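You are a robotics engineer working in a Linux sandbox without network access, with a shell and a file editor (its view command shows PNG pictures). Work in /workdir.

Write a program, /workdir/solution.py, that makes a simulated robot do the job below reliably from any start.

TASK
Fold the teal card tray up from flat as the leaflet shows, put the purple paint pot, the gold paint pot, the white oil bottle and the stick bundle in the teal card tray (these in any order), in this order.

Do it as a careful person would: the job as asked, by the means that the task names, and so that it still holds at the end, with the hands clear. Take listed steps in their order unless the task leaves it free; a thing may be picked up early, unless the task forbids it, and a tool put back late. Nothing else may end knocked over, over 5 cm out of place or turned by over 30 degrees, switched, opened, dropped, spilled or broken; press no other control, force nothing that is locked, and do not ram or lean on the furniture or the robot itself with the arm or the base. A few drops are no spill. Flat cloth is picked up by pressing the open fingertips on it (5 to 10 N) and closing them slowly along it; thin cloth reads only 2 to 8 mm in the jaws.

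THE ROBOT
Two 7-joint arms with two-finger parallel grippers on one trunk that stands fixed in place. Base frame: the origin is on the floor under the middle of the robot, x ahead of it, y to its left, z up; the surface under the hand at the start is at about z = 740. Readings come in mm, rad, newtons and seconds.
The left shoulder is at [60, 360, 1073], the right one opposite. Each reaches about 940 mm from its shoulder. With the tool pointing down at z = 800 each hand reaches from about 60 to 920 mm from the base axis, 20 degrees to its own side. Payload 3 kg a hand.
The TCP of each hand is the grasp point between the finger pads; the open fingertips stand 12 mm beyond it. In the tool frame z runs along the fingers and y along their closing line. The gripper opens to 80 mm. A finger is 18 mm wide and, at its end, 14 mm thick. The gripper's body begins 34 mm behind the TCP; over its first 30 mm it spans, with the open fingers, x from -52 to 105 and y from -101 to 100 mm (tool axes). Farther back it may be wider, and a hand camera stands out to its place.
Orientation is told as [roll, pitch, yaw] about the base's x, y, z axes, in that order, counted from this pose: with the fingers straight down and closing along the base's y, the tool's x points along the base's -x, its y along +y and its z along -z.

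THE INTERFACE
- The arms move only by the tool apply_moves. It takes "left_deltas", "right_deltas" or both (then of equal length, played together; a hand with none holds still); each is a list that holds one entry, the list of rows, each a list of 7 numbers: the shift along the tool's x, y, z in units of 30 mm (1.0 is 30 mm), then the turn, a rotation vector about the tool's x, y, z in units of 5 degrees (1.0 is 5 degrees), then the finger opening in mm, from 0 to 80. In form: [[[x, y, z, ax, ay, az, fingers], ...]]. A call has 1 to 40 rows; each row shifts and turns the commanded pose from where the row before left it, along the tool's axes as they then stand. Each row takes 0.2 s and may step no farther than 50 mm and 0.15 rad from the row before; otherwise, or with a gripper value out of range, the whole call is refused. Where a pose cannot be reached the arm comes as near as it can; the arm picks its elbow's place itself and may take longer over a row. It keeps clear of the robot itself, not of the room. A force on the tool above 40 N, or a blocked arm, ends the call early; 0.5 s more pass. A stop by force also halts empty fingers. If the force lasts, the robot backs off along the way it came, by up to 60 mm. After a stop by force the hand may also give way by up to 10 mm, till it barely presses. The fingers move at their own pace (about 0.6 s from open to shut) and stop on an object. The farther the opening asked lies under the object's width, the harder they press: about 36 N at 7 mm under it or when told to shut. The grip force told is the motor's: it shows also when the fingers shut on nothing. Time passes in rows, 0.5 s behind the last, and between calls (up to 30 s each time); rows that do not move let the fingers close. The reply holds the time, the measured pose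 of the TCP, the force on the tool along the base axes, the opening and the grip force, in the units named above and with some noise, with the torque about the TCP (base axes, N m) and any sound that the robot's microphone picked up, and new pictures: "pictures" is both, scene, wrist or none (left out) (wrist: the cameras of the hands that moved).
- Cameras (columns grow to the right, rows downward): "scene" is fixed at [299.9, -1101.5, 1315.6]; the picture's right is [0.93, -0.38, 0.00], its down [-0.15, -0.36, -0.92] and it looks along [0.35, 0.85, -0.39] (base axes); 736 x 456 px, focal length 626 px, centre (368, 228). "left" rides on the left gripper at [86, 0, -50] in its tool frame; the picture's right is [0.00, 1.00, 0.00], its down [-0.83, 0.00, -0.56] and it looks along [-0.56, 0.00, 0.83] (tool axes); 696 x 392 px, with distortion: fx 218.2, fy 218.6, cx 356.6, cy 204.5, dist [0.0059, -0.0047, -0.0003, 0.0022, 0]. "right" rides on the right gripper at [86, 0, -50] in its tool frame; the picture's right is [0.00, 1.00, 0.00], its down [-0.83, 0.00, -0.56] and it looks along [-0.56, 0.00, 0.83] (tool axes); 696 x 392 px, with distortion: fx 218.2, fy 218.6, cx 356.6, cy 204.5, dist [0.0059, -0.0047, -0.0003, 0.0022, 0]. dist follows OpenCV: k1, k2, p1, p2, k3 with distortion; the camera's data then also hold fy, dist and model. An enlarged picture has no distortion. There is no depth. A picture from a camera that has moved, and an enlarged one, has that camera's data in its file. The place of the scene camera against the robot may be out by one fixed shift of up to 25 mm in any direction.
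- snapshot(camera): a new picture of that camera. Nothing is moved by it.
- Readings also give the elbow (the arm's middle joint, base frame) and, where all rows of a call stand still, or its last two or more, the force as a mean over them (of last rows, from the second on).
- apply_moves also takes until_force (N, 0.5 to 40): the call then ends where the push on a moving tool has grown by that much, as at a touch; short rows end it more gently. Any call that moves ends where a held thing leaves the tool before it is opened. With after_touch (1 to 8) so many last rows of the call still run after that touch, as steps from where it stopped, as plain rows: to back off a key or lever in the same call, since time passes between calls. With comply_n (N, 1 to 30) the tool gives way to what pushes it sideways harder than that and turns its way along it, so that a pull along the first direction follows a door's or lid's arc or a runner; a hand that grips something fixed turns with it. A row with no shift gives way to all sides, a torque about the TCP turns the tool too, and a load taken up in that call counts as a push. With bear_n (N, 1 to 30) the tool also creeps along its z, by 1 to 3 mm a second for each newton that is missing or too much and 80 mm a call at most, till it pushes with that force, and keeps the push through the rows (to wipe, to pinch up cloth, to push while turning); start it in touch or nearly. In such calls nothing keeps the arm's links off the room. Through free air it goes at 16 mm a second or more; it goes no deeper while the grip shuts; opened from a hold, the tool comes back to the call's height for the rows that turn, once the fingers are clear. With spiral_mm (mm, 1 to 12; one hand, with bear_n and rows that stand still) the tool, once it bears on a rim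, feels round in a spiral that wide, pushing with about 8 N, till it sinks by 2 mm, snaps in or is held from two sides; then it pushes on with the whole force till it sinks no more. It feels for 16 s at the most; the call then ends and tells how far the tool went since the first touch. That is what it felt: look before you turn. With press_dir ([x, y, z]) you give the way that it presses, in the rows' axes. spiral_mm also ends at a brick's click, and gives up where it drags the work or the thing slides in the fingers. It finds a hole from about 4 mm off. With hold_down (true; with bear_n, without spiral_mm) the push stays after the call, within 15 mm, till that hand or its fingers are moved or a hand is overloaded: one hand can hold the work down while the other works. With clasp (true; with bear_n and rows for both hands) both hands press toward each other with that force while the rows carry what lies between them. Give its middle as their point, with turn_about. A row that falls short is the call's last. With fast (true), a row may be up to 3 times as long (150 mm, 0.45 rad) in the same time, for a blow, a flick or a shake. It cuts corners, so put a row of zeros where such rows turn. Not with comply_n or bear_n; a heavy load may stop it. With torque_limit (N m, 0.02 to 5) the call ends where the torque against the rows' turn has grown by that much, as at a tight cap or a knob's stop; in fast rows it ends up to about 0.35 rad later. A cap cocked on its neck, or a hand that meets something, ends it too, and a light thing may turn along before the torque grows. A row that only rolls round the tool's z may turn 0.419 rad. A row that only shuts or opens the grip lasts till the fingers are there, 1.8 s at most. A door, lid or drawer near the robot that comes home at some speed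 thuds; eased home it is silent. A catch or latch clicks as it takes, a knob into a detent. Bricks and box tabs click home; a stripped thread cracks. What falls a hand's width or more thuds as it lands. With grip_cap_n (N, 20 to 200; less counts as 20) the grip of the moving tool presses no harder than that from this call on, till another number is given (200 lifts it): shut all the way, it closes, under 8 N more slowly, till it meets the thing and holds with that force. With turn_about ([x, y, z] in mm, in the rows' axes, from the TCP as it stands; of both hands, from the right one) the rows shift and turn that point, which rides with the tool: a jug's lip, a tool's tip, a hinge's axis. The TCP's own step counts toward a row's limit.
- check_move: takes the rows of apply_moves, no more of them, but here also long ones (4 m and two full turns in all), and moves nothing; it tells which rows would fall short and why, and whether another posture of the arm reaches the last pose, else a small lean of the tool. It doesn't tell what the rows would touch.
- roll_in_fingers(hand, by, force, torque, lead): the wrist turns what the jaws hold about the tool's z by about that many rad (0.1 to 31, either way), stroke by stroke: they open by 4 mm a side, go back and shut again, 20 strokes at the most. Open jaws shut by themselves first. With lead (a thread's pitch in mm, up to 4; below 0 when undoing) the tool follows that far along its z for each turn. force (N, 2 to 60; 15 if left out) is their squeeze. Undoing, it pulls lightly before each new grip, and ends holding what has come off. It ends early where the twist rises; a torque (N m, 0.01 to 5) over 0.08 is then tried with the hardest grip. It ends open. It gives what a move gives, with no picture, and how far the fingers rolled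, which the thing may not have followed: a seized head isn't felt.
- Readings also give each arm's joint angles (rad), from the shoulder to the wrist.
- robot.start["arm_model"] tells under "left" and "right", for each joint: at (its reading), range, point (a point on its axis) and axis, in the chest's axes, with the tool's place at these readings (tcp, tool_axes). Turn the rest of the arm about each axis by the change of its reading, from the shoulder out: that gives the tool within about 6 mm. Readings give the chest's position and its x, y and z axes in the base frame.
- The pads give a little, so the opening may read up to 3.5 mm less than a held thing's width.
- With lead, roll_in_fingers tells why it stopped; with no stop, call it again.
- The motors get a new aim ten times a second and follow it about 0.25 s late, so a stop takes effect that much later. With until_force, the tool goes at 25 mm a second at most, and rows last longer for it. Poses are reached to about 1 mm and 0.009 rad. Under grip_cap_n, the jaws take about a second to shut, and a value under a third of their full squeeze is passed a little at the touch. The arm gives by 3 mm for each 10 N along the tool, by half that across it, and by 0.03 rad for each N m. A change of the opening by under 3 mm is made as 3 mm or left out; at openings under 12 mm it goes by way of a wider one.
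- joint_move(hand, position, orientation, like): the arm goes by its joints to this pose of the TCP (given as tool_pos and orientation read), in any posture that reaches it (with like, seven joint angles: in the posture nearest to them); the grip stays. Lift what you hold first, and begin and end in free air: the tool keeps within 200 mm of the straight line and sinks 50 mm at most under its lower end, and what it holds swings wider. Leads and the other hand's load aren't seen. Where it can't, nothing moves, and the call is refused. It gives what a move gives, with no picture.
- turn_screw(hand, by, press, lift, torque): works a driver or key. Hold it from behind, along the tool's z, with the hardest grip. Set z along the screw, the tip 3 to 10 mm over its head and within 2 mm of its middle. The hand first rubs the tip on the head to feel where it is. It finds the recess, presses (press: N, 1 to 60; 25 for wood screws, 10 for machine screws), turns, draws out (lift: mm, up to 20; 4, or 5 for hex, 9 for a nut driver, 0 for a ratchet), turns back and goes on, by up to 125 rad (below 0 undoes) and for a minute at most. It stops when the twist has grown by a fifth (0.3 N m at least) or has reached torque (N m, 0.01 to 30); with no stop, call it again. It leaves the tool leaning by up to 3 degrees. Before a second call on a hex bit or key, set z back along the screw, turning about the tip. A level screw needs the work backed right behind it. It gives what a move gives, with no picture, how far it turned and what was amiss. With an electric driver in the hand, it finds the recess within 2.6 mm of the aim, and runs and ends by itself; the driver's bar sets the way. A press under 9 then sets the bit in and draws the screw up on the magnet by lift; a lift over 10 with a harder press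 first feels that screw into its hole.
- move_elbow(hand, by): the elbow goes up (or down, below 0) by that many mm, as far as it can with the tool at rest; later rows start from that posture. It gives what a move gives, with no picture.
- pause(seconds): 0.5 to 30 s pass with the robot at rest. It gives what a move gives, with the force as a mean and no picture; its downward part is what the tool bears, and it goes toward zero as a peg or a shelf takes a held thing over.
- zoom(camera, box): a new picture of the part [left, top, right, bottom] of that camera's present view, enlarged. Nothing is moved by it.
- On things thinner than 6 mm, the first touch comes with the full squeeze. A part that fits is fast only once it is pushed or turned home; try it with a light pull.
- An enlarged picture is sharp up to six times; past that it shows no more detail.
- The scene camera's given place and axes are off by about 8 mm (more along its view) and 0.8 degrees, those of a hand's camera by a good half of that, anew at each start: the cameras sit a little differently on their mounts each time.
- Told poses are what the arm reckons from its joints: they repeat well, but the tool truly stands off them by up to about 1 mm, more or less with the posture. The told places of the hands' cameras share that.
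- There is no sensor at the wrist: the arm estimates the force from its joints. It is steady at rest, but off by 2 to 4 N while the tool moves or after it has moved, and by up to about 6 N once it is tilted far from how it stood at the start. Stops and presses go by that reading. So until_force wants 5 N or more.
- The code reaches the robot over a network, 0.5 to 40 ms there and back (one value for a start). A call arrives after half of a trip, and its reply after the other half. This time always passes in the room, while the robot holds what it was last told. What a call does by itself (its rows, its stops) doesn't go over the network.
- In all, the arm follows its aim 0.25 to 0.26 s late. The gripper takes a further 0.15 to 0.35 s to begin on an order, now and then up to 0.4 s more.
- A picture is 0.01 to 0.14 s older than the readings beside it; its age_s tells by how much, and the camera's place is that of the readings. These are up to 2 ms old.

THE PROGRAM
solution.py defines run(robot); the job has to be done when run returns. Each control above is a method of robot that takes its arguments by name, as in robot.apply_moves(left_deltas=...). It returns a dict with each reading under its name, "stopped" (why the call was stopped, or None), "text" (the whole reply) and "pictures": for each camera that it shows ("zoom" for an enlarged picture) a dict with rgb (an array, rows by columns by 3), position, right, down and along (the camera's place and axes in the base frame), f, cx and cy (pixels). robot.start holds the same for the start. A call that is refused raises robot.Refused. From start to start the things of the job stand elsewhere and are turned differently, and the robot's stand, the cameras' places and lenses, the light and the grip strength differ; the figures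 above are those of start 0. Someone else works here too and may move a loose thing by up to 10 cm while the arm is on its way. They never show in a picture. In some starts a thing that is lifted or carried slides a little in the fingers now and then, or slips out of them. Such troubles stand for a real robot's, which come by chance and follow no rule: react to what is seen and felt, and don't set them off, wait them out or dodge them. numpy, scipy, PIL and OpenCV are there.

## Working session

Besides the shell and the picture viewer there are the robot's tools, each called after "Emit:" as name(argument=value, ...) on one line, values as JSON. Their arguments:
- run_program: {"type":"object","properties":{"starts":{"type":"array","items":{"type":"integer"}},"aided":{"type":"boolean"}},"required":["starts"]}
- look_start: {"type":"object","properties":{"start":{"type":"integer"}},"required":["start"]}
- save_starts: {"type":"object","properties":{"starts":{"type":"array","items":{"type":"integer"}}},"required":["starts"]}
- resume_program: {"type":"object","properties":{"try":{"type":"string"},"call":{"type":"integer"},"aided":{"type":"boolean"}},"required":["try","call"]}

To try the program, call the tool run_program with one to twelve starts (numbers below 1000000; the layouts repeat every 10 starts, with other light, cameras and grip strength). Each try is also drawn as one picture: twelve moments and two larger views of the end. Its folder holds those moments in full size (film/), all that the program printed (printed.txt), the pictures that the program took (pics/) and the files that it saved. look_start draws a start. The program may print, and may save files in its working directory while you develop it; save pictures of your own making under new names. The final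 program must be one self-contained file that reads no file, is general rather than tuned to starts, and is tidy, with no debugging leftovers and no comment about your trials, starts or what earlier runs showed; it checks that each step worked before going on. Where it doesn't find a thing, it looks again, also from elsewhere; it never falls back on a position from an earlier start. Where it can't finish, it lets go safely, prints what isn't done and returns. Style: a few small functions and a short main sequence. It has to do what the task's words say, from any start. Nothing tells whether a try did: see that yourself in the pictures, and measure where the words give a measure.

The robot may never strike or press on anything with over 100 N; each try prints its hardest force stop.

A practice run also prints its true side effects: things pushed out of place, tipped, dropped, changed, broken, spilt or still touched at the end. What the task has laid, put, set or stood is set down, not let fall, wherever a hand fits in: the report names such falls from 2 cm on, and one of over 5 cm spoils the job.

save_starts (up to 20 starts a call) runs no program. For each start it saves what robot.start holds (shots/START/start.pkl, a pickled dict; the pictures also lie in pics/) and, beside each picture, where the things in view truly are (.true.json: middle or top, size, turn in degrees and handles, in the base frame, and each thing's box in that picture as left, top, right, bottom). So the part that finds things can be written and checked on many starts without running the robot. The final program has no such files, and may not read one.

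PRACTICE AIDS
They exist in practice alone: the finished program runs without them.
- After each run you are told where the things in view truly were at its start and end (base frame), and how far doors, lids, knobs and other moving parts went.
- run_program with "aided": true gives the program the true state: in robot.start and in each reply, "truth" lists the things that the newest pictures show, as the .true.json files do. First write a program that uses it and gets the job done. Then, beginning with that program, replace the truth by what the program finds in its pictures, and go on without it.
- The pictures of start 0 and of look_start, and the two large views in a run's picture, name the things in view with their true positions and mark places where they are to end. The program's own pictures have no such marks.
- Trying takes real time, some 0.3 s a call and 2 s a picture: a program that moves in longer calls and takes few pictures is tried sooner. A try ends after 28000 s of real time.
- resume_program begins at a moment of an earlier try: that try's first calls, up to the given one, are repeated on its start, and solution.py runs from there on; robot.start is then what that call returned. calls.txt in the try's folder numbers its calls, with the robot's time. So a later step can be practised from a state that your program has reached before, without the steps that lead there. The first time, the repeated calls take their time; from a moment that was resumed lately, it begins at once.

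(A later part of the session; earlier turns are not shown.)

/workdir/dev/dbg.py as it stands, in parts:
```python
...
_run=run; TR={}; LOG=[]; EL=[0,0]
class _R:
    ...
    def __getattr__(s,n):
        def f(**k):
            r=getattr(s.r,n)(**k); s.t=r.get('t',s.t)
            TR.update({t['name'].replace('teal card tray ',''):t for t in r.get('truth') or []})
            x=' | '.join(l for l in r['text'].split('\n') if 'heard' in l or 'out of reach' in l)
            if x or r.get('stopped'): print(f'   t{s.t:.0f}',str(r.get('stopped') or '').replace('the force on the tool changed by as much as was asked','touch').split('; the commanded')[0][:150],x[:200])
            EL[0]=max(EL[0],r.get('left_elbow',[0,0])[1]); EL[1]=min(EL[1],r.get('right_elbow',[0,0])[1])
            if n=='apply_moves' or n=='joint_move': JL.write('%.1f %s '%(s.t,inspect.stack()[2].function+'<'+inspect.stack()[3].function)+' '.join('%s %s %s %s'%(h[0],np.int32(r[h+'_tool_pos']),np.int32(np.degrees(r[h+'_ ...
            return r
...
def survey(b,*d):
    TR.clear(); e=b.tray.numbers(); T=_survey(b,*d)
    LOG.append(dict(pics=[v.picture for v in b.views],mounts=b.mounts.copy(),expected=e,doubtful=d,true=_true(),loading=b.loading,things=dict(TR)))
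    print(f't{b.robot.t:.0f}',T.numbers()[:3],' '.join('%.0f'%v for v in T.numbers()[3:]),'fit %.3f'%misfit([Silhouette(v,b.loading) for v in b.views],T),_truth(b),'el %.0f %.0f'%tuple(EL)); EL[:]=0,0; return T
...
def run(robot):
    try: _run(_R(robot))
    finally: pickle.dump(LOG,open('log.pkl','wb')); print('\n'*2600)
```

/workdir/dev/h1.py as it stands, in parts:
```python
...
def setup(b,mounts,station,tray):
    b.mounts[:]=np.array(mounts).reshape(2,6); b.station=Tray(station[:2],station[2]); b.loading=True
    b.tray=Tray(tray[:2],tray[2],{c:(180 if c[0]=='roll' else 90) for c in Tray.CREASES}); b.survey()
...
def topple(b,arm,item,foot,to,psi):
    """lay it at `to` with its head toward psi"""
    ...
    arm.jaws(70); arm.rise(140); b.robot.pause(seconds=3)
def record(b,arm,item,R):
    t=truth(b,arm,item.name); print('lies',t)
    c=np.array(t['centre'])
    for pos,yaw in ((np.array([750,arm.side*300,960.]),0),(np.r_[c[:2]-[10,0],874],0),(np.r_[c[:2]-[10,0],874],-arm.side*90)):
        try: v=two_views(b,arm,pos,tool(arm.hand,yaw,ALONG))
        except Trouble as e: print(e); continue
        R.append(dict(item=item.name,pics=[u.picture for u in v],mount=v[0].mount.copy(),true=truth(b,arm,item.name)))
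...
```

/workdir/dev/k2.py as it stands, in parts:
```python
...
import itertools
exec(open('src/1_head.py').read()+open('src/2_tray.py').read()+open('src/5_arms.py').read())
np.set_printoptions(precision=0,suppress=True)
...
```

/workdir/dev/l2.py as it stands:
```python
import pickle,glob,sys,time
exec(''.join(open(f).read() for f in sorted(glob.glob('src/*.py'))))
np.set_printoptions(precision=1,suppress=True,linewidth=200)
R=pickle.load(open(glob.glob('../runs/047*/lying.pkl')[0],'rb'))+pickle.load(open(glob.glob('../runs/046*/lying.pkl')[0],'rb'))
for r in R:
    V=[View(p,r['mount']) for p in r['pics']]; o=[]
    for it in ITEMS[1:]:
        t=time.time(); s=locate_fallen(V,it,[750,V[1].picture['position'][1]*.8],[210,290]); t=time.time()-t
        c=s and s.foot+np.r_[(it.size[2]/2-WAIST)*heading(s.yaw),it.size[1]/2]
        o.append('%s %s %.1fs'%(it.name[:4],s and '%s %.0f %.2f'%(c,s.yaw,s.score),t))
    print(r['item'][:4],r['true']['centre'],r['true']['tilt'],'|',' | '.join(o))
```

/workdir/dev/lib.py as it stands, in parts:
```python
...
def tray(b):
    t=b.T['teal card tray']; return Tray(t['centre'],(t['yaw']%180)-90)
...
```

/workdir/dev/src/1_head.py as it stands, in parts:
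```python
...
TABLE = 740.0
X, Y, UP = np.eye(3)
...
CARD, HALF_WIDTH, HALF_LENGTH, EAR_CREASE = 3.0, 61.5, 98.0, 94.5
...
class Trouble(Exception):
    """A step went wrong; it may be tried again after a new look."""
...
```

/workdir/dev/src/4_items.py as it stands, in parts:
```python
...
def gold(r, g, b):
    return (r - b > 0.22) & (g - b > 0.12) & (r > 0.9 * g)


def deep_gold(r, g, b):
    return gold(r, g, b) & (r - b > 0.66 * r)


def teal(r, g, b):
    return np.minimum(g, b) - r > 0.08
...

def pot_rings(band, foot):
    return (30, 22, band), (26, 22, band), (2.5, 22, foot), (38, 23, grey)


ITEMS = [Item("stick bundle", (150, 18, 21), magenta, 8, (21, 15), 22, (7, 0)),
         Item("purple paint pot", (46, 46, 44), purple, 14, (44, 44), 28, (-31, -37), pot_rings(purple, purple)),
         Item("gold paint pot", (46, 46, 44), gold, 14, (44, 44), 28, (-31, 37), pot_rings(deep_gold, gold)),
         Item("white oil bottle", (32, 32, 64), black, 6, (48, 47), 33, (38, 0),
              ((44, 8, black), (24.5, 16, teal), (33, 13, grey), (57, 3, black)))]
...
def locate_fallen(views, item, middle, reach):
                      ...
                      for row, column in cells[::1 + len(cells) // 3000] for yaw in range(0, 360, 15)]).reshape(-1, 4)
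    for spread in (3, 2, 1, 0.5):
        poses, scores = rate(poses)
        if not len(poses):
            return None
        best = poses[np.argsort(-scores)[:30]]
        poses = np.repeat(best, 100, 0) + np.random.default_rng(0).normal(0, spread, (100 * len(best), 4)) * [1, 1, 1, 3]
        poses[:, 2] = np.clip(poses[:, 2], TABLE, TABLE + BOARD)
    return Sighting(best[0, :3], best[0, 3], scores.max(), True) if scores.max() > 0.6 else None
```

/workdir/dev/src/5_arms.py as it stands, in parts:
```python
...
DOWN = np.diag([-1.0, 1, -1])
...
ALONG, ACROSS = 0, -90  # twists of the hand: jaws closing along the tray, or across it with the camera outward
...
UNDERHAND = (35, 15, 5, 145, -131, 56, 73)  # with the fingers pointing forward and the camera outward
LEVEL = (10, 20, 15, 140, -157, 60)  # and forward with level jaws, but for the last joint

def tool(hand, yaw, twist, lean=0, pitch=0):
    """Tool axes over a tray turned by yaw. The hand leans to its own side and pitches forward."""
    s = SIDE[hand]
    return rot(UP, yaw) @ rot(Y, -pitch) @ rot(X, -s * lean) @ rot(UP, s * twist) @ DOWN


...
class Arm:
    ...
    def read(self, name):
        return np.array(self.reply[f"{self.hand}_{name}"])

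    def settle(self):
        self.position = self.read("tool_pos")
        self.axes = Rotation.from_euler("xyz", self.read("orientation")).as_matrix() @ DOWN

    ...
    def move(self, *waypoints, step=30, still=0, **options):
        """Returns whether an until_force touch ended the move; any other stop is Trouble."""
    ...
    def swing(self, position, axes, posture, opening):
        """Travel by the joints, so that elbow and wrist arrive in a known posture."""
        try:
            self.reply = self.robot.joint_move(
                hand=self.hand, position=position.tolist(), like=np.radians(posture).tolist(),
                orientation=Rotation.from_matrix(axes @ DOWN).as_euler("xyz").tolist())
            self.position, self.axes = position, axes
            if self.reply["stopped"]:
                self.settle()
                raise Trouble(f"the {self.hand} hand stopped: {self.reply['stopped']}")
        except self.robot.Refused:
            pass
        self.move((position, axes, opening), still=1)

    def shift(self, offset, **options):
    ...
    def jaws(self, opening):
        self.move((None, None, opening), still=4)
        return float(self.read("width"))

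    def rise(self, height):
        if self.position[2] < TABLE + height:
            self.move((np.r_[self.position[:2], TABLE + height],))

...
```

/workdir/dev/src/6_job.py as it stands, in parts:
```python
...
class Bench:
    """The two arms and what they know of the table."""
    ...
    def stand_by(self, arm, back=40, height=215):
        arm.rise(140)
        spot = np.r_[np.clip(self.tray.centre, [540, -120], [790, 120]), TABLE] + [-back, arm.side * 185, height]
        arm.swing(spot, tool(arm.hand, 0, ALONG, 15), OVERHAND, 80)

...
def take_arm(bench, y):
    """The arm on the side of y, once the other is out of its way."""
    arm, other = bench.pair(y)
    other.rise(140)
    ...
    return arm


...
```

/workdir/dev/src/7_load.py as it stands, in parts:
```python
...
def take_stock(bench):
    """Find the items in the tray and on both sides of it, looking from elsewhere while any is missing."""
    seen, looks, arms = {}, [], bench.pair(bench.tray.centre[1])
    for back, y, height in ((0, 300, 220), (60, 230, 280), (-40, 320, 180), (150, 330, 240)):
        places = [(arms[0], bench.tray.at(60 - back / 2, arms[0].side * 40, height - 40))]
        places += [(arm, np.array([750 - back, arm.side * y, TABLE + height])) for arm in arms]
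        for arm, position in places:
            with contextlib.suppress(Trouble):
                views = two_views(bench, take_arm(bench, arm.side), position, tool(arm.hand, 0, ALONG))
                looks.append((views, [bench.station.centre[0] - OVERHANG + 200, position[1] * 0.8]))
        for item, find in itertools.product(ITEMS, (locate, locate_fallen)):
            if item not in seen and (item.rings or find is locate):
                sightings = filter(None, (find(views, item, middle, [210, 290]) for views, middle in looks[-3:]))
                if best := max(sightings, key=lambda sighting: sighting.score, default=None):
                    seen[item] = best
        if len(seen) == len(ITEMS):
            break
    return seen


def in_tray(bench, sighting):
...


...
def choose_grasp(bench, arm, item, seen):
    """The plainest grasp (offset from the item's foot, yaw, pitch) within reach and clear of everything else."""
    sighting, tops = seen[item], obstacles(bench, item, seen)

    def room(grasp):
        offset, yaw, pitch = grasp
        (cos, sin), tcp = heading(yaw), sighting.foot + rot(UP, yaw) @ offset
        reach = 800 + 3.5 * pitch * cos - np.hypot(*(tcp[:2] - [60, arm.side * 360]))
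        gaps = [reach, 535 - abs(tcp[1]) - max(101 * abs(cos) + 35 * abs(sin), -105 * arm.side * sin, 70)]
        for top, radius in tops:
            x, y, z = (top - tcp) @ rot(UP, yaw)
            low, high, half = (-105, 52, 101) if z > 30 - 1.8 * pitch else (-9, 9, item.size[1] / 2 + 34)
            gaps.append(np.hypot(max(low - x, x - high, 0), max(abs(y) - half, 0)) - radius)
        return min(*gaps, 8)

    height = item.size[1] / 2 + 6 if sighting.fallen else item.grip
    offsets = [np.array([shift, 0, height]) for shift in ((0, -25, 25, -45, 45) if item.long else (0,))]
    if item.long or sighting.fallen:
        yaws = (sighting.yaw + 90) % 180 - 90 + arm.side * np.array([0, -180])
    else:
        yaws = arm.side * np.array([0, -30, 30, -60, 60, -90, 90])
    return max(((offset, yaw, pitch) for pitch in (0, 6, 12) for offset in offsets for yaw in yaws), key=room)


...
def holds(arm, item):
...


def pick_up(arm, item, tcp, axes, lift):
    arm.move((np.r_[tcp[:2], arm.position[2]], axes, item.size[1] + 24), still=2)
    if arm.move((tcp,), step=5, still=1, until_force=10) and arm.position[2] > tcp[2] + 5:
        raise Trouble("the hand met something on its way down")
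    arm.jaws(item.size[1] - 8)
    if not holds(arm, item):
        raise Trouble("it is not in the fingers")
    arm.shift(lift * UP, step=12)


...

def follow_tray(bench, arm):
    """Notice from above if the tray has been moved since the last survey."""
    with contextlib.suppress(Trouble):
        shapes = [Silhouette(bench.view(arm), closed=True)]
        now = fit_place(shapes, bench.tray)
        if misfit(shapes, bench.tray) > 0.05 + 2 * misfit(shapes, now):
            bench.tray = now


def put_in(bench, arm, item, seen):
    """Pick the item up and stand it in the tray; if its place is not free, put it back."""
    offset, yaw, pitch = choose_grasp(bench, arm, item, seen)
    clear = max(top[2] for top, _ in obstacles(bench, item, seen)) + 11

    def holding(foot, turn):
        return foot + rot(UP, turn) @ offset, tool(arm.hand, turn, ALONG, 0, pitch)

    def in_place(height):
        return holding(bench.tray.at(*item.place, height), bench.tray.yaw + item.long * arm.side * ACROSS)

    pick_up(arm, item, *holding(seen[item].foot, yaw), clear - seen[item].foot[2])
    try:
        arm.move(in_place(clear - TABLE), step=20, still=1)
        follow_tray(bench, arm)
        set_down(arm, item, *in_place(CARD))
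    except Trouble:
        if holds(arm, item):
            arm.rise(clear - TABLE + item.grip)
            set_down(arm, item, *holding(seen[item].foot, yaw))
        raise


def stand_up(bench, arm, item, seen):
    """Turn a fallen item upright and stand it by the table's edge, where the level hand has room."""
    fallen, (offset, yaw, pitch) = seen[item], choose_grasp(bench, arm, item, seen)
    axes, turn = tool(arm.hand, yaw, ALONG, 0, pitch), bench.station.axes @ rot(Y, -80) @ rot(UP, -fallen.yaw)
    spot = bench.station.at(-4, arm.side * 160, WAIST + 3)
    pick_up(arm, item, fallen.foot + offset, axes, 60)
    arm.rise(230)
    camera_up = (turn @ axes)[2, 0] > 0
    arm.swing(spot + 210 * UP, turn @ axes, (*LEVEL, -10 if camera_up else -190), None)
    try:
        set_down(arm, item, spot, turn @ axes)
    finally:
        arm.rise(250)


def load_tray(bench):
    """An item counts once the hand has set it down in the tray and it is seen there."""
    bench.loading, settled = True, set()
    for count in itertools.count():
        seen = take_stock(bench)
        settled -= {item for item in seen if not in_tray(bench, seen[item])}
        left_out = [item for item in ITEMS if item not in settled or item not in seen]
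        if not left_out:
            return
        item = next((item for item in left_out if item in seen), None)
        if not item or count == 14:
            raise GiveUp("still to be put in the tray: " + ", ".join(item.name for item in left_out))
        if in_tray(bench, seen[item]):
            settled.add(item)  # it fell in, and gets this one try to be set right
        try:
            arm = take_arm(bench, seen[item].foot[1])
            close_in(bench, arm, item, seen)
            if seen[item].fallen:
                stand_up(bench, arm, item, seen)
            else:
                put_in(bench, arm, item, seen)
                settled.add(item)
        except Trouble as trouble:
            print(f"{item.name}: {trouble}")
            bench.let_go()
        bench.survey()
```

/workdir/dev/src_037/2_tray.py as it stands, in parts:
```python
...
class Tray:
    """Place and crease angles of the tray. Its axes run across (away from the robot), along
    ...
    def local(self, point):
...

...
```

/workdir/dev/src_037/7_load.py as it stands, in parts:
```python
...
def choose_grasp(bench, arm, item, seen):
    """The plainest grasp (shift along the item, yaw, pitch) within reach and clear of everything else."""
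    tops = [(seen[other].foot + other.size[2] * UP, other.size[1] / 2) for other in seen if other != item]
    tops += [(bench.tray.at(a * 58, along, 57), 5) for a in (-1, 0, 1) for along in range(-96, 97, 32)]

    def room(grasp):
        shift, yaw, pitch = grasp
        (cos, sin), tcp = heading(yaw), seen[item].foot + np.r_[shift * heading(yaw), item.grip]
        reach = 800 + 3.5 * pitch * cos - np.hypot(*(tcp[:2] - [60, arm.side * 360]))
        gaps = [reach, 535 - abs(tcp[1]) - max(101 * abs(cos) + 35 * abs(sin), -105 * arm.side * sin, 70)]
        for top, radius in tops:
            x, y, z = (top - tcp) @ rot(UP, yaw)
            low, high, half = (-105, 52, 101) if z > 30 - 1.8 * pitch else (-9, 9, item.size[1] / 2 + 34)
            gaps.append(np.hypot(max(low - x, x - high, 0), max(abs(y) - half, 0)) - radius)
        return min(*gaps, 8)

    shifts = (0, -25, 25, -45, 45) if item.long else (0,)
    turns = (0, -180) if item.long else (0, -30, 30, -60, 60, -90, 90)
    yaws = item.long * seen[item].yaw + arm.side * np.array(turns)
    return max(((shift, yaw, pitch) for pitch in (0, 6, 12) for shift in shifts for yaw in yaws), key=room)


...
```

```bash
cd /workdir/dev; python3 - <<'EOF'
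def sub(f,a,b):
    s=open('src/'+f).read(); assert s.count(a)==1,(f,a,s.count(a)); open('src/'+f,'w').write(s.replace(a,b))
sub('4_items.py','''def pot_rings(band, foot):
    return (30, 22, band), (26, 22, band), (2.5, 22, foot), (38, 23, grey)
''','''def pot_rings(colour):
    return (30, 22, colour), (14, 22, grey), (26, 22, colour), (2.5, 22, colour), (38, 23, grey)
''')
sub('4_items.py','pot_rings(purple, purple)','pot_rings(purple)')
sub('4_items.py','pot_rings(deep_gold, gold)','pot_rings(gold)')
sub('4_items.py','''def deep_gold(r, g, b):
    return gold(r, g, b) & (r - b > 0.66 * r)


''','')
EOF
python3 l2.py | cut -c1-150
cat >> dbg.py <<'EOF'
_ts=take_stock
def take_stock(b):
    seen=_ts(b); print('   seen',[(o.name[:4],b.tray.local(s.foot) if in_tray(b,s) else s.foot,round(float(s.score),2))+('FALLEN',round(s.yaw))*s.fallen for o,s in seen.items()]); return seen
_ci2=close_in
def close_in(b,arm,item,seen):
    try: _ci2(b,arm,item,seen)
    finally:
        s=seen[item]; print('   close',item.name,s and (s.foot,round(s.yaw),round(float(s.score),2),choose_grasp(b,arm,item,seen)))
_sd=set_down
def set_down(arm,item,tcp,axes):
    sh=arm.shift
    def shift(*a,**k): print('   down %.1f'%(arm.position[2]-tcp[2])); return sh(*a,**k)
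    arm.shift=shift
    try: _sd(arm,item,tcp,axes)
    finally: del arm.shift
EOF
python3 - <<'EOF'
s=open('/workdir/dev/dbg.py').read()
s=s.replace("""    try: _run(_R(robot))
""","""    try: _run(_R(robot))
    except Exception: import traceback; print(traceback.format_exc()[-1500:])
""")
open('/workdir/dev/dbg.py','w').write(s)
h=open('/workdir/dev/h1.py').read()
h=h[:h.index('def record')]
h+='''
def get_bearings(b): setup(b,[-0.1,2.2,2,-0.6,-0.1,-0.4,1.5,3.5,-3.9,-0.6,0.1,-0.2],[585.4,-21,-0.2],[646,-21,0])
def fold_tray(b):
    arm=take_arm(b,-1); topple(b,arm,ITEMS[3],np.array([686,-358,749.]),np.array([690,-230,740.]),200)
    arm=take_arm(b,1); topple(b,arm,ITEMS[1],np.array([702,305,749.]),np.array([660,190,740.]),300); b.survey()
'''
open('/workdir/dev/h2.py','w').write(h)
EOF
./mk2 dbg.py h2.py
```

```text
whit [692.0, -228.0, 756.0] 90 | purp None 0.0s | gold None 0.4s | whit [ 691.3 -227.8  756. ] 199 0.87 0.1s
whit [692.0, -228.0, 756.0] 90 | purp None 0.0s | gold [ 614.1 -296.8  763. ] 191 0.62 0.5s | whit [ 691.3 -227.   756. ] 200 0.83 0.1s
whit [692.0, -228.0, 756.0] 90 | purp None 0.0s | gold None 0.3s | whit [ 691.6 -228.3  756. ] 197 0.83 0.1s
purp [633.0, 177.0, 763.0] 88 | purp [646.7 172.6 763. ] 334 0.81 0.1s | gold [823.3 283.8 769.3] 129 0.71 0.4s | whit None 0.0s
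purp [633.0, 177.0, 763.0] 88 | purp [634.3 175.9 763. ] 147 0.95 0.1s | gold [590.  246.6 763. ] 170 0.63 0.4s | whit None 0.0s
purp [633.0, 177.0, 763.0] 88 | purp [634.1 176.7 763. ] 154 0.89 0.1s | gold None 0.2s | whit None 0.1s
whit [666.0, -372.0, 781.0] 0 | purp None 0.0s | gold None 0.6s | whit None 0.1s
whit [666.0, -372.0, 781.0] 0 | purp None 0.0s | gold [ 606.3 -412.7  763. ] 181 0.63 0.3s | whit None 0.0s
whit [666.0, -372.0, 781.0] 0 | purp None 0.0s | gold [ 670.1 -351.8  770.4] 113 0.63 0.6s | whit None 0.0s
whit [666.0, -372.0, 781.0] 0 | purp None 0.0s | gold [ 643.1 -395.5  770.2] 158 0.62 0.3s | whit None 0.0s
purp [647.0, 197.0, 763.0] 88 | purp [647.4 197.  764.1] 121 0.79 0.1s | gold [698.3 336.8 763. ] 338 0.77 0.2s | whit None 0.0s
purp [647.0, 197.0, 763.0] 88 | purp [641.8 195.3 763. ] 115 0.92 0.1s | gold [583.7 270.3 772. ] 252 0.67 0.1s | whit None 0.0s
purp [647.0, 197.0, 763.0] 88 | purp [645.9 197.8 763. ] 118 0.86 0.1s | gold None 0.1s | whit None 0.0s
purp [647.0, 197.0, 763.0] 88 | purp [646.1 197.3 763. ] 118 0.96 0.1s | gold [618.1 295.1 765.5] 107 0.68 0.1s | whit None 0.0s
gold [739.0, 309.0, 772.0] 88 | purp [647.3 196.6 763.3] 121 0.78 0.1s | gold [737.9 308.7 770.1] 167 0.97 0.2s | whit None 0.0s
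gold [739.0, 309.0, 772.0] 88 | purp [646.2 196.5 763.2] 120 0.90 0.0s | gold [738.5 309.  770.4] 164 0.91 0.2s | whit None 0.0s
gold [739.0, 309.0, 772.0] 88 | purp [643.1 230.8 763. ] 169 0.66 0.0s | gold [739.7 310.4 770. ] 174 0.92 0.1s | whit None 0.0s
```

Emit:
resume_program(try="037_start2087", call=265, aided=true)

```text
start 2087: the program ran to its end; ended at 1241 s after 483 calls; force stops 0; side effects: sk violet was dropped, not set down; purple paint pot was let fall 21 cm into its place; picture: runs/048_start2087/film.png
truly, at the start (base frame, mm): teal card tray middle [718.0, -61.0, 741.0], turned -93.0 degrees; purple paint pot middle [702.0, 305.0, 771.0], turned -99.0 degrees; teal card tray inside top [722.0, -61.0, 743.0], turned -93.0 degrees; gold paint pot middle [811.0, 288.0, 771.0], turned -99.0 degrees; white oil bottle middle [686.0, -358.0, 781.0], turned -81.0 degrees; stick bundle middle [819.0, -336.0, 759.0], turned 9.0 degrees; teal card tray left front ear middle [638.0, 65.0, 741.0], turned to 0.0 degrees (shut 90.0, open 0.0); teal card tray left inner wall middle [728.0, 123.0, 741.0], turned to 0.0 degrees (shut 90.0, open 0.0); teal card tray left wall top middle [726.0, 93.0, 741.0], turned to 0.0 degrees (shut 90.0, open 0.0); teal card tray left outer wall middle [724.0, 64.0, 741.0], turned to 0.0 degrees (shut 90.0, open 0.0); pot board middle [752.0, 297.0, 744.0], turned -99.0 degrees; teal card tray front wall middle [629.0, -56.0, 741.0], turned to 0.0 degrees (shut 90.0, open 0.0); teal card tray right front ear middle [624.0, -178.0, 741.0], turned to 0.0 degrees (shut 90.0, open 0.0); teal card tray right inner wall middle [707.0, -245.0, 741.0], turned to 0.0 degrees (shut 90.0, open 0.0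); teal card tray right wall top middle [709.0, -216.0, 741.0], turned to 0.0 degrees (shut 90.0, open 0.0); teal card tray right outer wall middle [711.0, -186.0, 741.0], turned to 0.0 degrees (shut 90.0, open 0.0)
truly, at the end (base frame, mm): teal card tray middle [645.0, -21.0, 741.0], turned 90.0 degrees; purple paint pot middle [639.0, 201.0, 762.0], turned 179.0 degrees; teal card tray inside top [641.0, -21.0, 743.0], turned 90.0 degrees; gold paint pot middle [811.0, 288.0, 771.0], turned -99.0 degrees; white oil bottle middle [691.0, -231.0, 756.0], turned -67.0 degrees; stick bundle middle [654.0, -21.0, 753.0], turned 90.0 degrees; pot board middle [752.0, 297.0, 744.0], turned -99.0 degrees; sundries board middle [770.0, -344.0, 744.0], turned -81.0 degrees; teal card tray left wall top middle [645.0, -116.0, 794.0], turned to 92.6 degrees (shut 90.0, open 0.0); teal card tray right wall top middle [645.0, 75.0, 794.0], turned to 91.8 degrees (shut 90.0, open 0.0); teal card tray right front ear middle [679.0, 75.0, 767.0], turned to 89.5 degrees (shut 90.0, open 0.0); teal card tray left outer wall middle [645.0, -119.0, 768.0], turned to 89.5 degrees (shut 90.0, open 0.0); teal card tray right outer wall middle [645.0, 78.0, 768.0], turned to 89.5 degrees (shut 90.0, open 0.0); teal card tray left inner wall middle [645.0, -112.0, 768.0], turned to 86.6 degrees (shut 90.0, open 0.0); teal card tray right inner wall middle [645.0, 71.0, 768.0], turned to 87.4 degrees (shut 90.0, open 0.0); teal card tray left front ear middle [679.0, -116.0, 767.0], turned to 89.5 degrees (shut 90.0, open 0.0)
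truly, parts that move: teal card tray left front ear turns from 90 (shut) to 0 (open) degrees: 0 at the start, 0 to 89.5 on the way, 89.5 at the end; teal card tray left inner wall turns from 90 (shut) to 0 (open) degrees: 0 at the start, 0 to 86.6 on the way, 86.6 at the end; teal card tray left wall top turns from 90 (shut) to 0 (open) degrees: 0 at the start, 0 to 92.6 on the way, 92.6 at the end; teal card tray left outer wall turns from 90 (shut) to 0 (open) degrees: 0 at the start, 0 to 89.5 on the way, 89.5 at the end; teal card tray front wall turns from 90 (shut) to 0 (open) degrees: 0 at the start, 0 to 90.1 on the way, 90.1 at the end; teal card tray right front ear turns from 90 (shut) to 0 (open) degrees: 0 at the start, 0 to 89.5 on the way, 89.5 at the end; teal card tray right inner wall turns from 90 (shut) to 0 (open) degrees: 0 at the start, 0 to 87.4 on the way, 87.4 at the end; teal card tray right wall top turns from 90 (shut) to 0 (open) degrees: 0 at the start, 0 to 91.8 on the way, 91.8 at the end
```

```bash
cd /workdir; dev/pr | cut -c1-200
```

```text
t624 [646.5 -20.7  -0.1] 89 92 90 90 90 90 90 90 180 180 fit 0.001 err [ 1.5  0.3 -0.1]  true 90 90 -99 -99 -99 90 90 90 179 179 el 336 -345
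grip 29.2 39.1
grip 45.4 42.0
t690 [646.6 -20.4  -0. ] 89 92 90 90 90 90 90 90 180 180 fit 0.001 err [ 1.6  0.6 -0. ]  true 90 90 -99 -99 -99 90 90 90 179 179 el 362 -372
   seen [('stic', ([ 819.8, -334.8,  748.1]), 0.85), ('purp', ([667.8, 195.2, 740. ]), 0.95, 'FALLEN', 301), ('gold', ([812.4, 287.7, 749. ]), 0.87), ('whit', ([ 699.7, -223.3,  741.1]), 0.89, 'FALLEN
   true [819.0, -336.0, 759.0] 9.0 0 [749.0, 770.0]
   close stick bundle (([ 818.9, -335.8,  749. ]), 9, 0.91, (([ 0,  0, 22]), np.float64(9.33290523917401), 0))
   t744 stopped in row 14 (right hand): touch 
   down 0.1
t756 [646.7 -20.5  -0. ] 89 92 90 90 90 90 90 90 180 180 fit 0.001 err [ 1.7  0.5 -0. ]  true 90 90 -99 90 90 90 90 90 179 179 el 362 -400
   seen [('stic', ([ 6.9, -0.7,  8.6]), 0.89), ('purp', ([668. , 195.2, 740. ]), 0.95, 'FALLEN', 302), ('gold', ([812.6, 287.7, 749. ]), 0.87), ('whit', ([ 701.4, -226.6,  740. ]), 0.87, 'FALLEN', 200
   true [667.0, 193.0, 763.0] 34.0 88 [731.0, 795.0]
   close purple paint pot (([667.2, 193.2, 740. ]), 299, 0.9, (([ 0.,  0., 29.]), np.float64(-60.55274006706753), 0))
   t788 stopped in row 5 (left hand): the held thing left the tool 
purple paint pot: the left hand stopped: stopped in row 5 (left hand): the held thing left the tool; the commanded pose is now the measured one
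t798 [646.7 -20.6  -0. ] 89 92 90 90 90 90 90 90 180 180 fit 0.001 err [ 1.7  0.4 -0. ]  true 90 90 -99 -99 90 90 90 90 179 179 el 362 -361
   seen [('stic', ([ 7.4, -0.4,  9. ]), 0.9), ('purp', ([660.8, 207.9, 740. ]), 0.95, 'FALLEN', 298), ('gold', ([812.9, 287.5, 749. ]), 0.87), ('whit', ([ 700.3, -223.8,  740.3]), 0.87, 'FALLEN', 201)
   true [660.0, 206.0, 763.0] 30.0 88 [730.0, 795.0]
   close purple paint pot (([660.1, 205.6, 740. ]), 297, 0.91, (([ 0.,  0., 29.]), np.float64(-63.342910324565196), 0))
   t833 stopped in row 1 (left hand): the arm was blocked (forearm on something outside) 
purple paint pot: the left hand stopped: stopped in row 1 (left hand): the arm was blocked (forearm on something outside); the commanded pose is now the measured one
   t836  heard: thud
t840 [646.7 -20.4   0. ] 89 92 90 90 90 90 90 90 180 180 fit 0.001 err [1.7 0.6 0. ]  true 90 90 -99 -99 90 90 90 90 179 179 el 440 -361
   seen [('stic', ([ 7.2, -0.6,  9. ]), 0.89), ('purp', ([605.2, 157.8, 740.7]), 0.89, 'FALLEN', 4), ('gold', ([812.4, 287.6, 749. ]), 0.87), ('whit', ([ 699.6, -223. ,  741.9]), 0.86, 'FALLEN', 200)]
   true [605.0, 162.0, 763.0] 92.0 88 [730.0, 796.0]
   close purple paint pot (([605.5, 160.6, 740. ]), -2, 0.92, (([ 0.,  0., 29.]), np.float64(-1.9249716051881052), 0))
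   t882  left hand out of reach, approached as far as the arm can: row 2 (row 2: joint 2, 5 at its end (1 is at the shoulder); short by 7.0 mm and 0.017 rad)
purple paint pot: the left hand stopped: out of reach
   t890  heard: thud
t894 [646.7 -20.5  -0.1] 89 92 90 90 90 90 90 90 180 180 fit 0.001 err [ 1.7  0.5 -0.1]  true 90 90 -99 -99 -99 90 90 90 179 179 el 363 -361
   seen [('stic', ([ 7.5, -0.8,  9. ]), 0.89), ('purp', ([605.5, 158.8, 740. ]), 0.95, 'FALLEN', 2), ('gold', ([812.6, 287.7, 749. ]), 0.87), ('whit', ([ 701.5, -227.3,  740. ]), 0.87, 'FALLEN', 199)]
   true [605.0, 161.0, 763.0] 91.0 88 [731.0, 795.0]
   close purple paint pot (([605.9, 160.3, 740. ]), 0, 0.92, (([ 0.,  0., 29.]), np.float64(-0.3065573366757235), 0))
   t926 stopped in row 3 (left hand): the held thing left the tool 
purple paint pot: the left hand stopped: stopped in row 3 (left hand): the held thing left the tool; the commanded pose is now the measured one
t932 [646.6 -20.4  -0. ] 89 92 90 90 90 90 90 90 180 180 fit 0.001 err [ 1.6  0.6 -0. ]  true 90 90 -99 -99 -99 90 90 90 179 179 el 362 -361
   seen [('stic', ([ 7.4, -0.7,  9. ]), 0.89), ('purp', ([605.4, 155. , 740. ]), 0.89, 'FALLEN', 3), ('gold', ([812.7, 287.4, 749. ]), 0.87), ('whit', ([ 701.8, -227.8,  740. ]), 0.86, 'FALLEN', 198)]
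   true [605.0, 158.0, 763.0] 91.0 88 [730.0, 795.0]
   close purple paint pot (([605.6, 157.9, 740. ]), 0, 0.93, (([ 0.,  0., 29.]), np.float64(-0.4366759218377325), 0))
   t963 stopped in row 4 (left hand): the held thing left the tool 
purple paint pot: the left hand stopped: stopped in row 4 (left hand): the held thing left the tool; the commanded pose is now the measured one
t972 [646.7 -20.6  -0. ] 89 92 90 90 90 90 90 90 180 180 fit 0.001 err [ 1.7  0.4 -0. ]  true 90 90 -99 -99 -99 90 90 90 179 179 el 363 -361
   seen [('stic', ([ 7.1, -0.5,  9. ]), 0.89), ('purp', ([606.4, 155.7, 741.5]), 0.9, 'FALLEN', 2), ('gold', ([812.6, 287.5, 749. ]), 0.87), ('whit', ([ 701.5, -226.7,  740. ]), 0.87, 'FALLEN', 200)]
   true [606.0, 158.0, 763.0] 91.0 88 [730.0, 795.0]
   close purple paint pot (([606.7, 157.2, 740. ]), -1, 0.92, (([ 0.,  0., 29.]), np.float64(-1.3529893031553968), 0))
   t1012  left hand out of reach, approached as far as the arm can: row 2 (row 2: joint 2, 5 at its end (1 is at the shoulder); short by 7.0 mm and 0.017 rad)
purple paint pot: the left hand stopped: out of reach
   t1016  heard: thud
t1018 [646.8 -20.6  -0. ] 89 92 90 90 90 90 90 90 180 180 fit 0.001 err [ 1.8  0.4 -0. ]  true 90 90 -99 -99 -99 90 90 90 179 179 el 363 -362
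   seen [('stic', ([ 6.7, -0.8,  8.3]), 0.89), ('purp', ([643.9, 199.9, 741.7]), 0.61), ('gold', ([813. , 287.5, 749. ]), 0.87), ('whit', ([ 700.1, -223.6,  740.7]), 0.87, 'FALLEN', 201)]
   true [639.0, 201.0, 762.0] 179.0 180 [740.0, 784.0]
   close purple paint pot None
purple paint pot: it is no longer where it was seen
t1049 [646.8 -20.5  -0. ] 89 92 90 90 90 90 90 90 180 180 fit 0.001 err [ 1.8  0.5 -0. ]  true 90 90 -99 -99 90 90 90 90 179 179 el 336 -361
   seen [('stic', ([ 6.5, -0.5,  9. ]), 0.9), ('purp', ([644.7, 200.5, 741.8]), 0.61), ('gold', ([812.8, 287.6, 749. ]), 0.87), ('whit', ([ 699.7, -222.9,  741.4]), 0.88, 'FALLEN', 201)]
   true [639.0, 201.0, 762.0] 179.0 180 [740.0, 784.0]
   close purple paint pot None
purple paint pot: it is no longer where it was seen
t1078 [646.8 -20.5  -0. ] 89 92 90 90 90 90 90 90 180 180 fit 0.001 err [ 1.8  0.5 -0. ]  true 90 90 -99 -99 90 90 90 90 179 179 el 362 -361
   seen [('stic', ([ 7. , -0.8,  8.9]), 0.89), ('purp', ([644.2, 200.3, 740.9]), 0.61), ('gold', ([812.7, 287.8, 749. ]), 0.87), ('whit', ([ 702.1, -228.4,  740.2]), 0.87, 'FALLEN', 198)]
   true [639.0, 201.0, 762.0] 179.0 180 [740.0, 784.0]
   close purple paint pot None
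purple paint pot: it is no longer where it was seen
t1109 [646.7 -20.4  -0. ] 89 92 90 90 90 90 90 90 180 180 fit 0.001 err [ 1.7  0.6 -0. ]  true 90 90 -99 -99 90 90 90 90 179 179 el 364 -361
   seen [('stic', ([ 7. , -0.8,  9. ]), 0.9), ('purp', ([644. , 200.5, 741.8]), 0.61), ('gold', ([812.7, 287.6, 749. ]), 0.87), ('whit', ([ 701.6, -227.5,  740. ]), 0.88, 'FALLEN', 199)]
   true [639.0, 201.0, 762.0] 179.0 180 [740.0, 784.0]
   close purple paint pot None
purple paint pot: it is no longer where it was seen
t1140 [646.7 -20.4   0. ] 89 92 90 90 90 90 90 90 180 180 fit 0.001 err [1.7 0.6 0. ]  true 90 90 -99 -99 90 90 90 90 179 179 el 364 -361
   seen [('stic', ([ 6.9, -0.9,  7.9]), 0.89), ('purp', ([644.3, 200.6, 741.3]), 0.61), ('gold', ([812.8, 287.5, 749. ]), 0.87), ('whit', ([ 702., -228.,  740.]), 0.88, 'FALLEN', 199)]
   true [639.0, 201.0, 762.0] 179.0 180 [740.0, 784.0]
   close purple paint pot None
purple paint pot: it is no longer where it was seen
t1168 [646.6 -20.6  -0. ] 89 92 90 90 90 90 90 90 180 180 fit 0.001 err [ 1.6  0.4 -0. ]  true 90 90 -99 -99 90 90 90 90 179 179 el 363 -361
   seen [('stic', ([ 7.5, -0.2,  9. ]), 0.89), ('purp', ([644.5, 200.4, 741.3]), 0.61), ('gold', ([812.6, 287.7, 749. ]), 0.87), ('whit', ([ 700.1, -223.5,  740.9]), 0.88, 'FALLEN', 201)]
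   true [639.0, 201.0, 762.0] 179.0 180 [740.0, 784.0]
   close purple paint pot None
purple paint pot: it is no longer where it was seen
t1197 [646.6 -20.5   0. ] 89 92 90 90 90 90 90 90 180 180 fit 0.001 err [1.6 0.5 0. ]  true 90 90 -99 -99 90 90 90 90 179 179 el 363 -361
   seen [('stic', ([ 6.8, -0.7,  8.5]), 0.89), ('purp', ([644.4, 200.2, 741. ]), 0.61), ('gold', ([812.8, 287.8, 749. ]), 0.87), ('whit', ([ 701.6, -227.5,  740. ]), 0.88, 'FALLEN', 199)]
   true [639.0, 201.0, 762.0] 179.0 180 [740.0, 784.0]
   close purple paint pot None
purple paint pot: it is no longer where it was seen
t1226 [646.6 -20.5  -0. ] 89 92 90 90 90 90 90 90 180 180 fit 0.001 err [ 1.6  0.5 -0. ]  true 90 90 -99 -99 90 90 90 90 179 179 el 364 -361
   seen [('stic', ([ 7.2, -0.9,  8. ]), 0.89), ('purp', ([644.4, 200.3, 741.2]), 0.61), ('gold', ([812.6, 287.7, 749. ]), 0.87), ('whit', ([ 701.7, -227.6,  740.1]), 0.89, 'FALLEN', 199)]
Not done: still to be put in the tray: purple paint pot, gold paint pot, white oil bottle
```

```bash
cd /workdir; awk '($1>822 && $1<838) || ($1>872 && $1<890)' runs/048_start2087/joints.txt; awk '($2>822 && $2<838) || ($2>872 && $2<890)' runs/048_start2087/calls.txt | tr '\n' ';'
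```

```text
826.0 pick_up<stand_up l [659 205 768] [  0  41  15 109 -19  32 -36] [ 328  342 1259]
828.1 jaws<pick_up l [659 205 768] [  0  41  15 109 -19  32 -36] [ 328  342 1259]
829.7 shift<pick_up l [659 205 828] [ -2  33  17 111 -16  37 -38] [ 300  346 1293]
831.2 rise<stand_up l [659 206 968] [ -6  19  22 109  -9  52 -42] [ 239  348 1345]
833.0 swing<stand_up l [658 205 969] [-40  34  62 108 -36  59 -26] [ 267  440 1312]
835.0 stand_by<survey l [606 164 955] [ -1  12  18 122  15  41   5] [ 206  336 1364]
836.3 swing<stand_by l [606 163 955] [ -1  12  18 122  15  42   5] [ 207  337 1363]
872.6 rise<stand_up l [604 160 971] [  7  12  13 118  -3  49  20] [ 202  322 1365]
878.4 swing<stand_up l [581 138 975] [119  98 -78 131 162  15 -60] [ -20   50 1008]
880.1 set_down<set_down l [581 138 973] [119  99 -78 131 163  15 -59] [ -20   51 1005]
881.8 set_down<set_down l [581 138 970] [119  99 -77 131 162  15 -59] [ -21   50 1006]
882.5 rise<stand_up l [581 138 990] [118  96 -80 131 161  15 -61] [ -20   47 1024]
888.7 stand_by<survey l [606 165 955] [  0  12  17 122  16  41   4] [ 206  335 1364]
390 826.0 s apply_moves;391 828.1 s apply_moves;392 829.7 s apply_moves;393 831.2 s apply_moves;394 833.0 s apply_moves;395 835.0 s joint_move;396 836.3 s apply_moves;425 872.6 s apply_moves;426 878.4 s apply_moves;427 880.1 s apply_moves;428 881.8 s apply_moves;429 882.5 s apply_moves;430 888.7 s joint_move;
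```

```bash
cd /workdir/dev; cat > p5.py <<'EOF'
def run(robot):
    np.set_printoptions(precision=0,suppress=True,linewidth=200)
    b=Bench(robot); b.tray=Tray([646,-21],0); arm=take_arm(b,1)
    def jm(tag,p,A,like):
        try:
            r=robot.joint_move(hand='left',position=list(map(float,p)),orientation=Rotation.from_matrix(A@DOWN).as_euler('xyz').tolist(),**({'like':np.radians(like).tolist()} if like else {}))
            arm.reply=r; arm.settle(); print(tag,'ok t%.0f'%r['t'],r['stopped'],np.degrees(r['left_joint angles']),r['left_elbow']); return True
        except robot.Refused as e: print(tag,'REFUSED',str(e)[:330])
    def mv(tag,*w):
        try: arm.move(*w,step=20,still=1); print(tag,'moved',np.degrees(arm.read('joint angles')),arm.read('elbow'))
        except Trouble as e: print(tag,str(e)[:150],np.degrees(arm.read('joint angles')))
    P=np.array([581,139,973.])
    for tw,q7 in ((0,-190),(-180,-10)):
        b.stand_by(arm); arm.move((P,tool('left',0,tw)),still=1); print('from',np.degrees(arm.read('joint angles')))
        if not jm(f'direct {tw}',P,tool('left',0,tw,0,80),(*LEVEL,q7)):
            b.stand_by(arm); jm('under',P,tool('left',0,ACROSS,0,70),UNDERHAND)
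            jm(f'second {tw}',P,tool('left',0,tw,0,80),(*LEVEL,q7))
        mv('down',(P-150*UP,)); mv('up',(P,))
    b.stand_by(arm); jm('under',P,tool('left',0,ACROSS,0,70),UNDERHAND)
    mv('roll -180',(P,tool('left',0,-180,0,80))); mv('roll -90',(P,tool('left',0,-90,0,80))); mv('roll 0',(P,tool('left',0,0,0,80)))
    print("\n"*2500)
EOF
./mk2 p5.py
```

```text
(no output)
```

Emit:
resume_program(try="037_start2087", call=265)

```text
start 2087: the program ran to its end; ended at 679 s after 19 calls; force stops 0; side effects: none; picture: runs/049_start2087/film.png
truly, at the start (base frame, mm): teal card tray middle [718.0, -61.0, 741.0], turned -93.0 degrees; purple paint pot middle [702.0, 305.0, 771.0], turned -99.0 degrees; teal card tray inside top [722.0, -61.0, 743.0], turned -93.0 degrees; gold paint pot middle [811.0, 288.0, 771.0], turned -99.0 degrees; white oil bottle middle [686.0, -358.0, 781.0], turned -81.0 degrees; stick bundle middle [819.0, -336.0, 759.0], turned 9.0 degrees; teal card tray left front ear middle [638.0, 65.0, 741.0], turned to 0.0 degrees (shut 90.0, open 0.0); teal card tray left inner wall middle [728.0, 123.0, 741.0], turned to 0.0 degrees (shut 90.0, open 0.0); teal card tray left wall top middle [726.0, 93.0, 741.0], turned to 0.0 degrees (shut 90.0, open 0.0); teal card tray left outer wall middle [724.0, 64.0, 741.0], turned to 0.0 degrees (shut 90.0, open 0.0); pot board middle [752.0, 297.0, 744.0], turned -99.0 degrees; teal card tray front wall middle [629.0, -56.0, 741.0], turned to 0.0 degrees (shut 90.0, open 0.0); teal card tray right front ear middle [624.0, -178.0, 741.0], turned to 0.0 degrees (shut 90.0, open 0.0); teal card tray right inner wall middle [707.0, -245.0, 741.0], turned to 0.0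 degrees (shut 90.0, open 0.0); teal card tray right wall top middle [709.0, -216.0, 741.0], turned to 0.0 degrees (shut 90.0, open 0.0); teal card tray right outer wall middle [711.0, -186.0, 741.0], turned to 0.0 degrees (shut 90.0, open 0.0)
truly, at the end (base frame, mm): teal card tray middle [645.0, -21.0, 741.0], turned 90.0 degrees; purple paint pot middle [702.0, 305.0, 771.0], turned -99.0 degrees; teal card tray inside top [641.0, -21.0, 743.0], turned 90.0 degrees; gold paint pot middle [811.0, 288.0, 771.0], turned -99.0 degrees; white oil bottle middle [686.0, -358.0, 781.0], turned -81.0 degrees; stick bundle middle [819.0, -336.0, 759.0], turned 9.0 degrees; teal card tray right wall top middle [645.0, 74.0, 794.0], turned to 91.8 degrees (shut 90.0, open 0.0); teal card tray right outer wall middle [645.0, 78.0, 768.0], turned to 89.5 degrees (shut 90.0, open 0.0); teal card tray right inner wall middle [645.0, 71.0, 768.0], turned to 87.4 degrees (shut 90.0, open 0.0); teal card tray right front ear middle [679.0, 74.0, 767.0], turned to 89.5 degrees (shut 90.0, open 0.0); teal card tray back wall middle [583.0, -21.0, 768.0], turned to 90.4 degrees (shut 90.0, open 0.0); sundries board middle [770.0, -344.0, 744.0], turned -81.0 degrees; teal card tray front wall middle [706.0, -21.0, 768.0], turned to 90.1 degrees (shut 90.0, open 0.0); teal card tray left wall top middle [645.0, -116.0, 794.0], turned to 92.6 degrees (shut 90.0, open 0.0); teal card tray left outer wall middle [645.0, -119.0, 768.0], turned to 89.5 degrees (shut 90.0, open 0.0); teal card tray left inner wall middle [645.0, -112.0, 768.0], turned to 86.6 degrees (shut 90.0, open 0.0)
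truly, parts that move: teal card tray left front ear turns from 90 (shut) to 0 (open) degrees: 0 at the start, 0 to 0 on the way, 0 at the end; teal card tray left inner wall turns from 90 (shut) to 0 (open) degrees: 0 at the start, 0 to 86.6 on the way, 86.6 at the end; teal card tray left wall top turns from 90 (shut) to 0 (open) degrees: 0 at the start, 0 to 92.6 on the way, 92.6 at the end; teal card tray left outer wall turns from 90 (shut) to 0 (open) degrees: 0 at the start, 0 to 89.5 on the way, 89.5 at the end; teal card tray front wall turns from 90 (shut) to 0 (open) degrees: 0 at the start, 0 to 90.1 on the way, 90.1 at the end; teal card tray right front ear turns from 90 (shut) to 0 (open) degrees: 0 at the start, 0 to 89.5 on the way, 89.5 at the end; teal card tray right inner wall turns from 90 (shut) to 0 (open) degrees: 0 at the start, 0 to 87.4 on the way, 87.4 at the end; teal card tray right wall top turns from 90 (shut) to 0 (open) degrees: 0 at the start, 0 to 91.8 on the way, 91.8 at the end
```

```bash
cd /workdir; dev/pr | cut -c1-400
```

```text
from [  8.  10.  16. 122.  -4.  48.  26.]
direct 0 ok t631 None [  16.    6.   14.  143. -142.   55. -200.] [163.9, 309.0, 1377.9]
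down moved [  22.   31.    9.  138. -148.   72. -191.] [ 270.  261. 1303.]
up moved [  21.    6.    9.  143. -142.   54. -200.] [ 162.  307. 1379.]
from [  -8.   11.   32.  122.   -8.   49. -151.]
direct -180 ok t652 None [  17.    6.   13.  143. -143.   55.  -20.] [164.1, 308.0, 1377.8]
down moved [  22.   31.   10.  138. -148.   73.  -11.] [ 271.  260. 1301.]
up moved [  20.    6.   10.  143. -142.   55.  -19.] [ 163.  307. 1378.]
under ok t667 None [  17.    5.   10.  140. -138.   41.   64.] [157.1, 314.0, 1382.1]
roll -180 moved [  29.    6.    1.  143. -142.   54.  -18.] [ 161.  302. 1378.]
roll -90 moved [  25.    6.    5.  143. -142.   55.   71.] [ 162.  304. 1378.]
roll 0 the left hand stopped: stopped in row 12 (left hand): the arm was blocked; the commanded pose is now the measured one [ -50.   28.   78.  146. -149.   68.  115.]
```

```bash
cd /workdir/dev; python3 - <<'EOF'
def sub(f,a,b):
    s=open('src/'+f).read(); assert s.count(a)==1,(f,a,s.count(a)); open('src/'+f,'w').write(s.replace(a,b))
sub('4_items.py','scores.max() > 0.6','scores.max() > 0.79')
sub('7_load.py','''    height = item.size[1] / 2 + 6 if sighting.fallen else item.grip
    offsets = [np.array([shift, 0, height]) for shift in ((0, -25, 25, -45, 45) if item.long else (0,))]
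''','''    shifts = (0, -25, 25, -45, 45) if item.long else (0,)
    heights = (item.size[1] / 2 + 2, 23) if sighting.fallen else (item.grip,)
    offsets = [np.array([shift, 0, height]) for shift in shifts for height in heights]
''')
sub('7_load.py','if z > 30 - 1.8 * pitch','if z > 34.5 - 1.8 * pitch')
s=open('src/7_load.py').read()
a=s.index('def pick_up'); b=s.index('def set_down')
s=s[:a]+s[b:]
s=s.replace('''def follow_tray''','''@contextlib.contextmanager
def carrying(arm, item, tcp, axes, lift):
    """Pick the item up; if the errand fails with the item still in the fingers, put it back."""
    arm.move((np.r_[tcp[:2], arm.position[2]], axes, item.size[1] + 24), still=2)
    if arm.move((tcp,), step=5, still=1, until_force=10) and arm.position[2] > tcp[2] + 5:
        raise Trouble("the hand met something on its way down")
    arm.jaws(item.size[1] - 8)
    if not holds(arm, item):
        raise Trouble("it is not in the fingers")
    posture = np.degrees(arm.read("joint angles"))
    try:
        arm.shift(lift * UP, step=12)
        yield
    except Trouble:
        if holds(arm, item):
            arm.rise(180)
            arm.swing(tcp + 150 * UP, axes, posture, None)
            set_down(arm, item, tcp, axes)
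        raise


def follow_tray''')
a=s.index('    pick_up(arm, item, *holding'); b=s.index('def stand_up')
s=s[:a]+'''    with carrying(arm, item, *holding(seen[item].foot, yaw), clear - seen[item].foot[2]):
        arm.move(in_place(clear - TABLE), step=20, still=1)
        follow_tray(bench, arm)
        set_down(arm, item, *in_place(CARD))


'''+s[b:]
s=s.replace('"""Pick the item up and stand it in the tray; if its place is not free, put it back."""','"""Carry the item just clear of the walls and the other items, and stand it in its place."""')
a=s.index('    pick_up(arm, item, fallen.foot'); b=s.index('def load_tray')
s=s[:a]+'''    camera_up = (turn @ axes)[2, 0] > 0
    with carrying(arm, item, fallen.foot + offset, axes, 90):
        arm.move((spot + 200 * UP, tool(arm.hand, 0, -180 * camera_up)), step=20)
        arm.swing(spot + 200 * UP, turn @ axes, (*LEVEL, -20 if camera_up else -200), None)
        try:
            set_down(arm, item, spot, turn @ axes)
        finally:
            arm.rise(230)


'''+s[b:]
s=s.replace('''    bench.loading, settled = True, set()
    for count in itertools.count():
''','''    bench.loading, settled, tries = True, set(), dict.fromkeys(ITEMS, 0)
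    while True:
''').replace('''if item in seen), None)
        if not item or count == 14:
''','''if item in seen and tries[item] < 8), None)
        if not item:
''').replace('''        if in_tray(bench, seen[item]):
            settled''','''        tries[item] += 1
        if in_tray(bench, seen[item]):
            settled''')
open('src/7_load.py','w').write(s)
sub('5_arms.py','LEVEL = (10, 20, 15, 140, -157, 60)','LEVEL = (16, 6, 14, 143, -142, 55)')
sub('5_arms.py','''        except self.robot.Refused:
            pass
''','''        except self.robot.Refused:
            if axes[:, 2] @ self.axes[:, 2] < 0.7:
                raise Trouble(f"the {self.hand} hand cannot swing round from here") from None
''')
sub('6_job.py','''            with contextlib.suppress(Trouble):
                if arm.position[2] < TABLE + 140:
''','''            with contextlib.suppress(Trouble):
                if arm.read("width") > 13 and abs(arm.read("gripper_force")) > 10:
                    arm.move((np.r_[arm.position[:2], TABLE + 15],), step=5, until_force=7)
                if arm.position[2] < TABLE + 140:
''')
s=open('dbg.py').read()
s=s.replace("""            r=getattr(s.r,n)(**k); s.t=r.get('t',s.t)
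""","""            try: r=getattr(s.r,n)(**k); s.t=r.get('t',s.t)
            except s.Refused as e: print('   REFUSED',n,str(e)[:300]); raise
""")
open('dbg.py','w').write(s)
EOF
grep -c REFUSED dbg.py; for d in ../runs/037_*; do echo -n "$(grep -c 'swing<' $d/joints.txt)/$(grep -c joint_move $d/calls.txt) "; done; ./mk2 dbg.py h2.py
```

```text
1
44/42 48/46 44/42 44/42 46/44 46/44 44/43 44/43 46/44 44/42 48/47 44/43 
```

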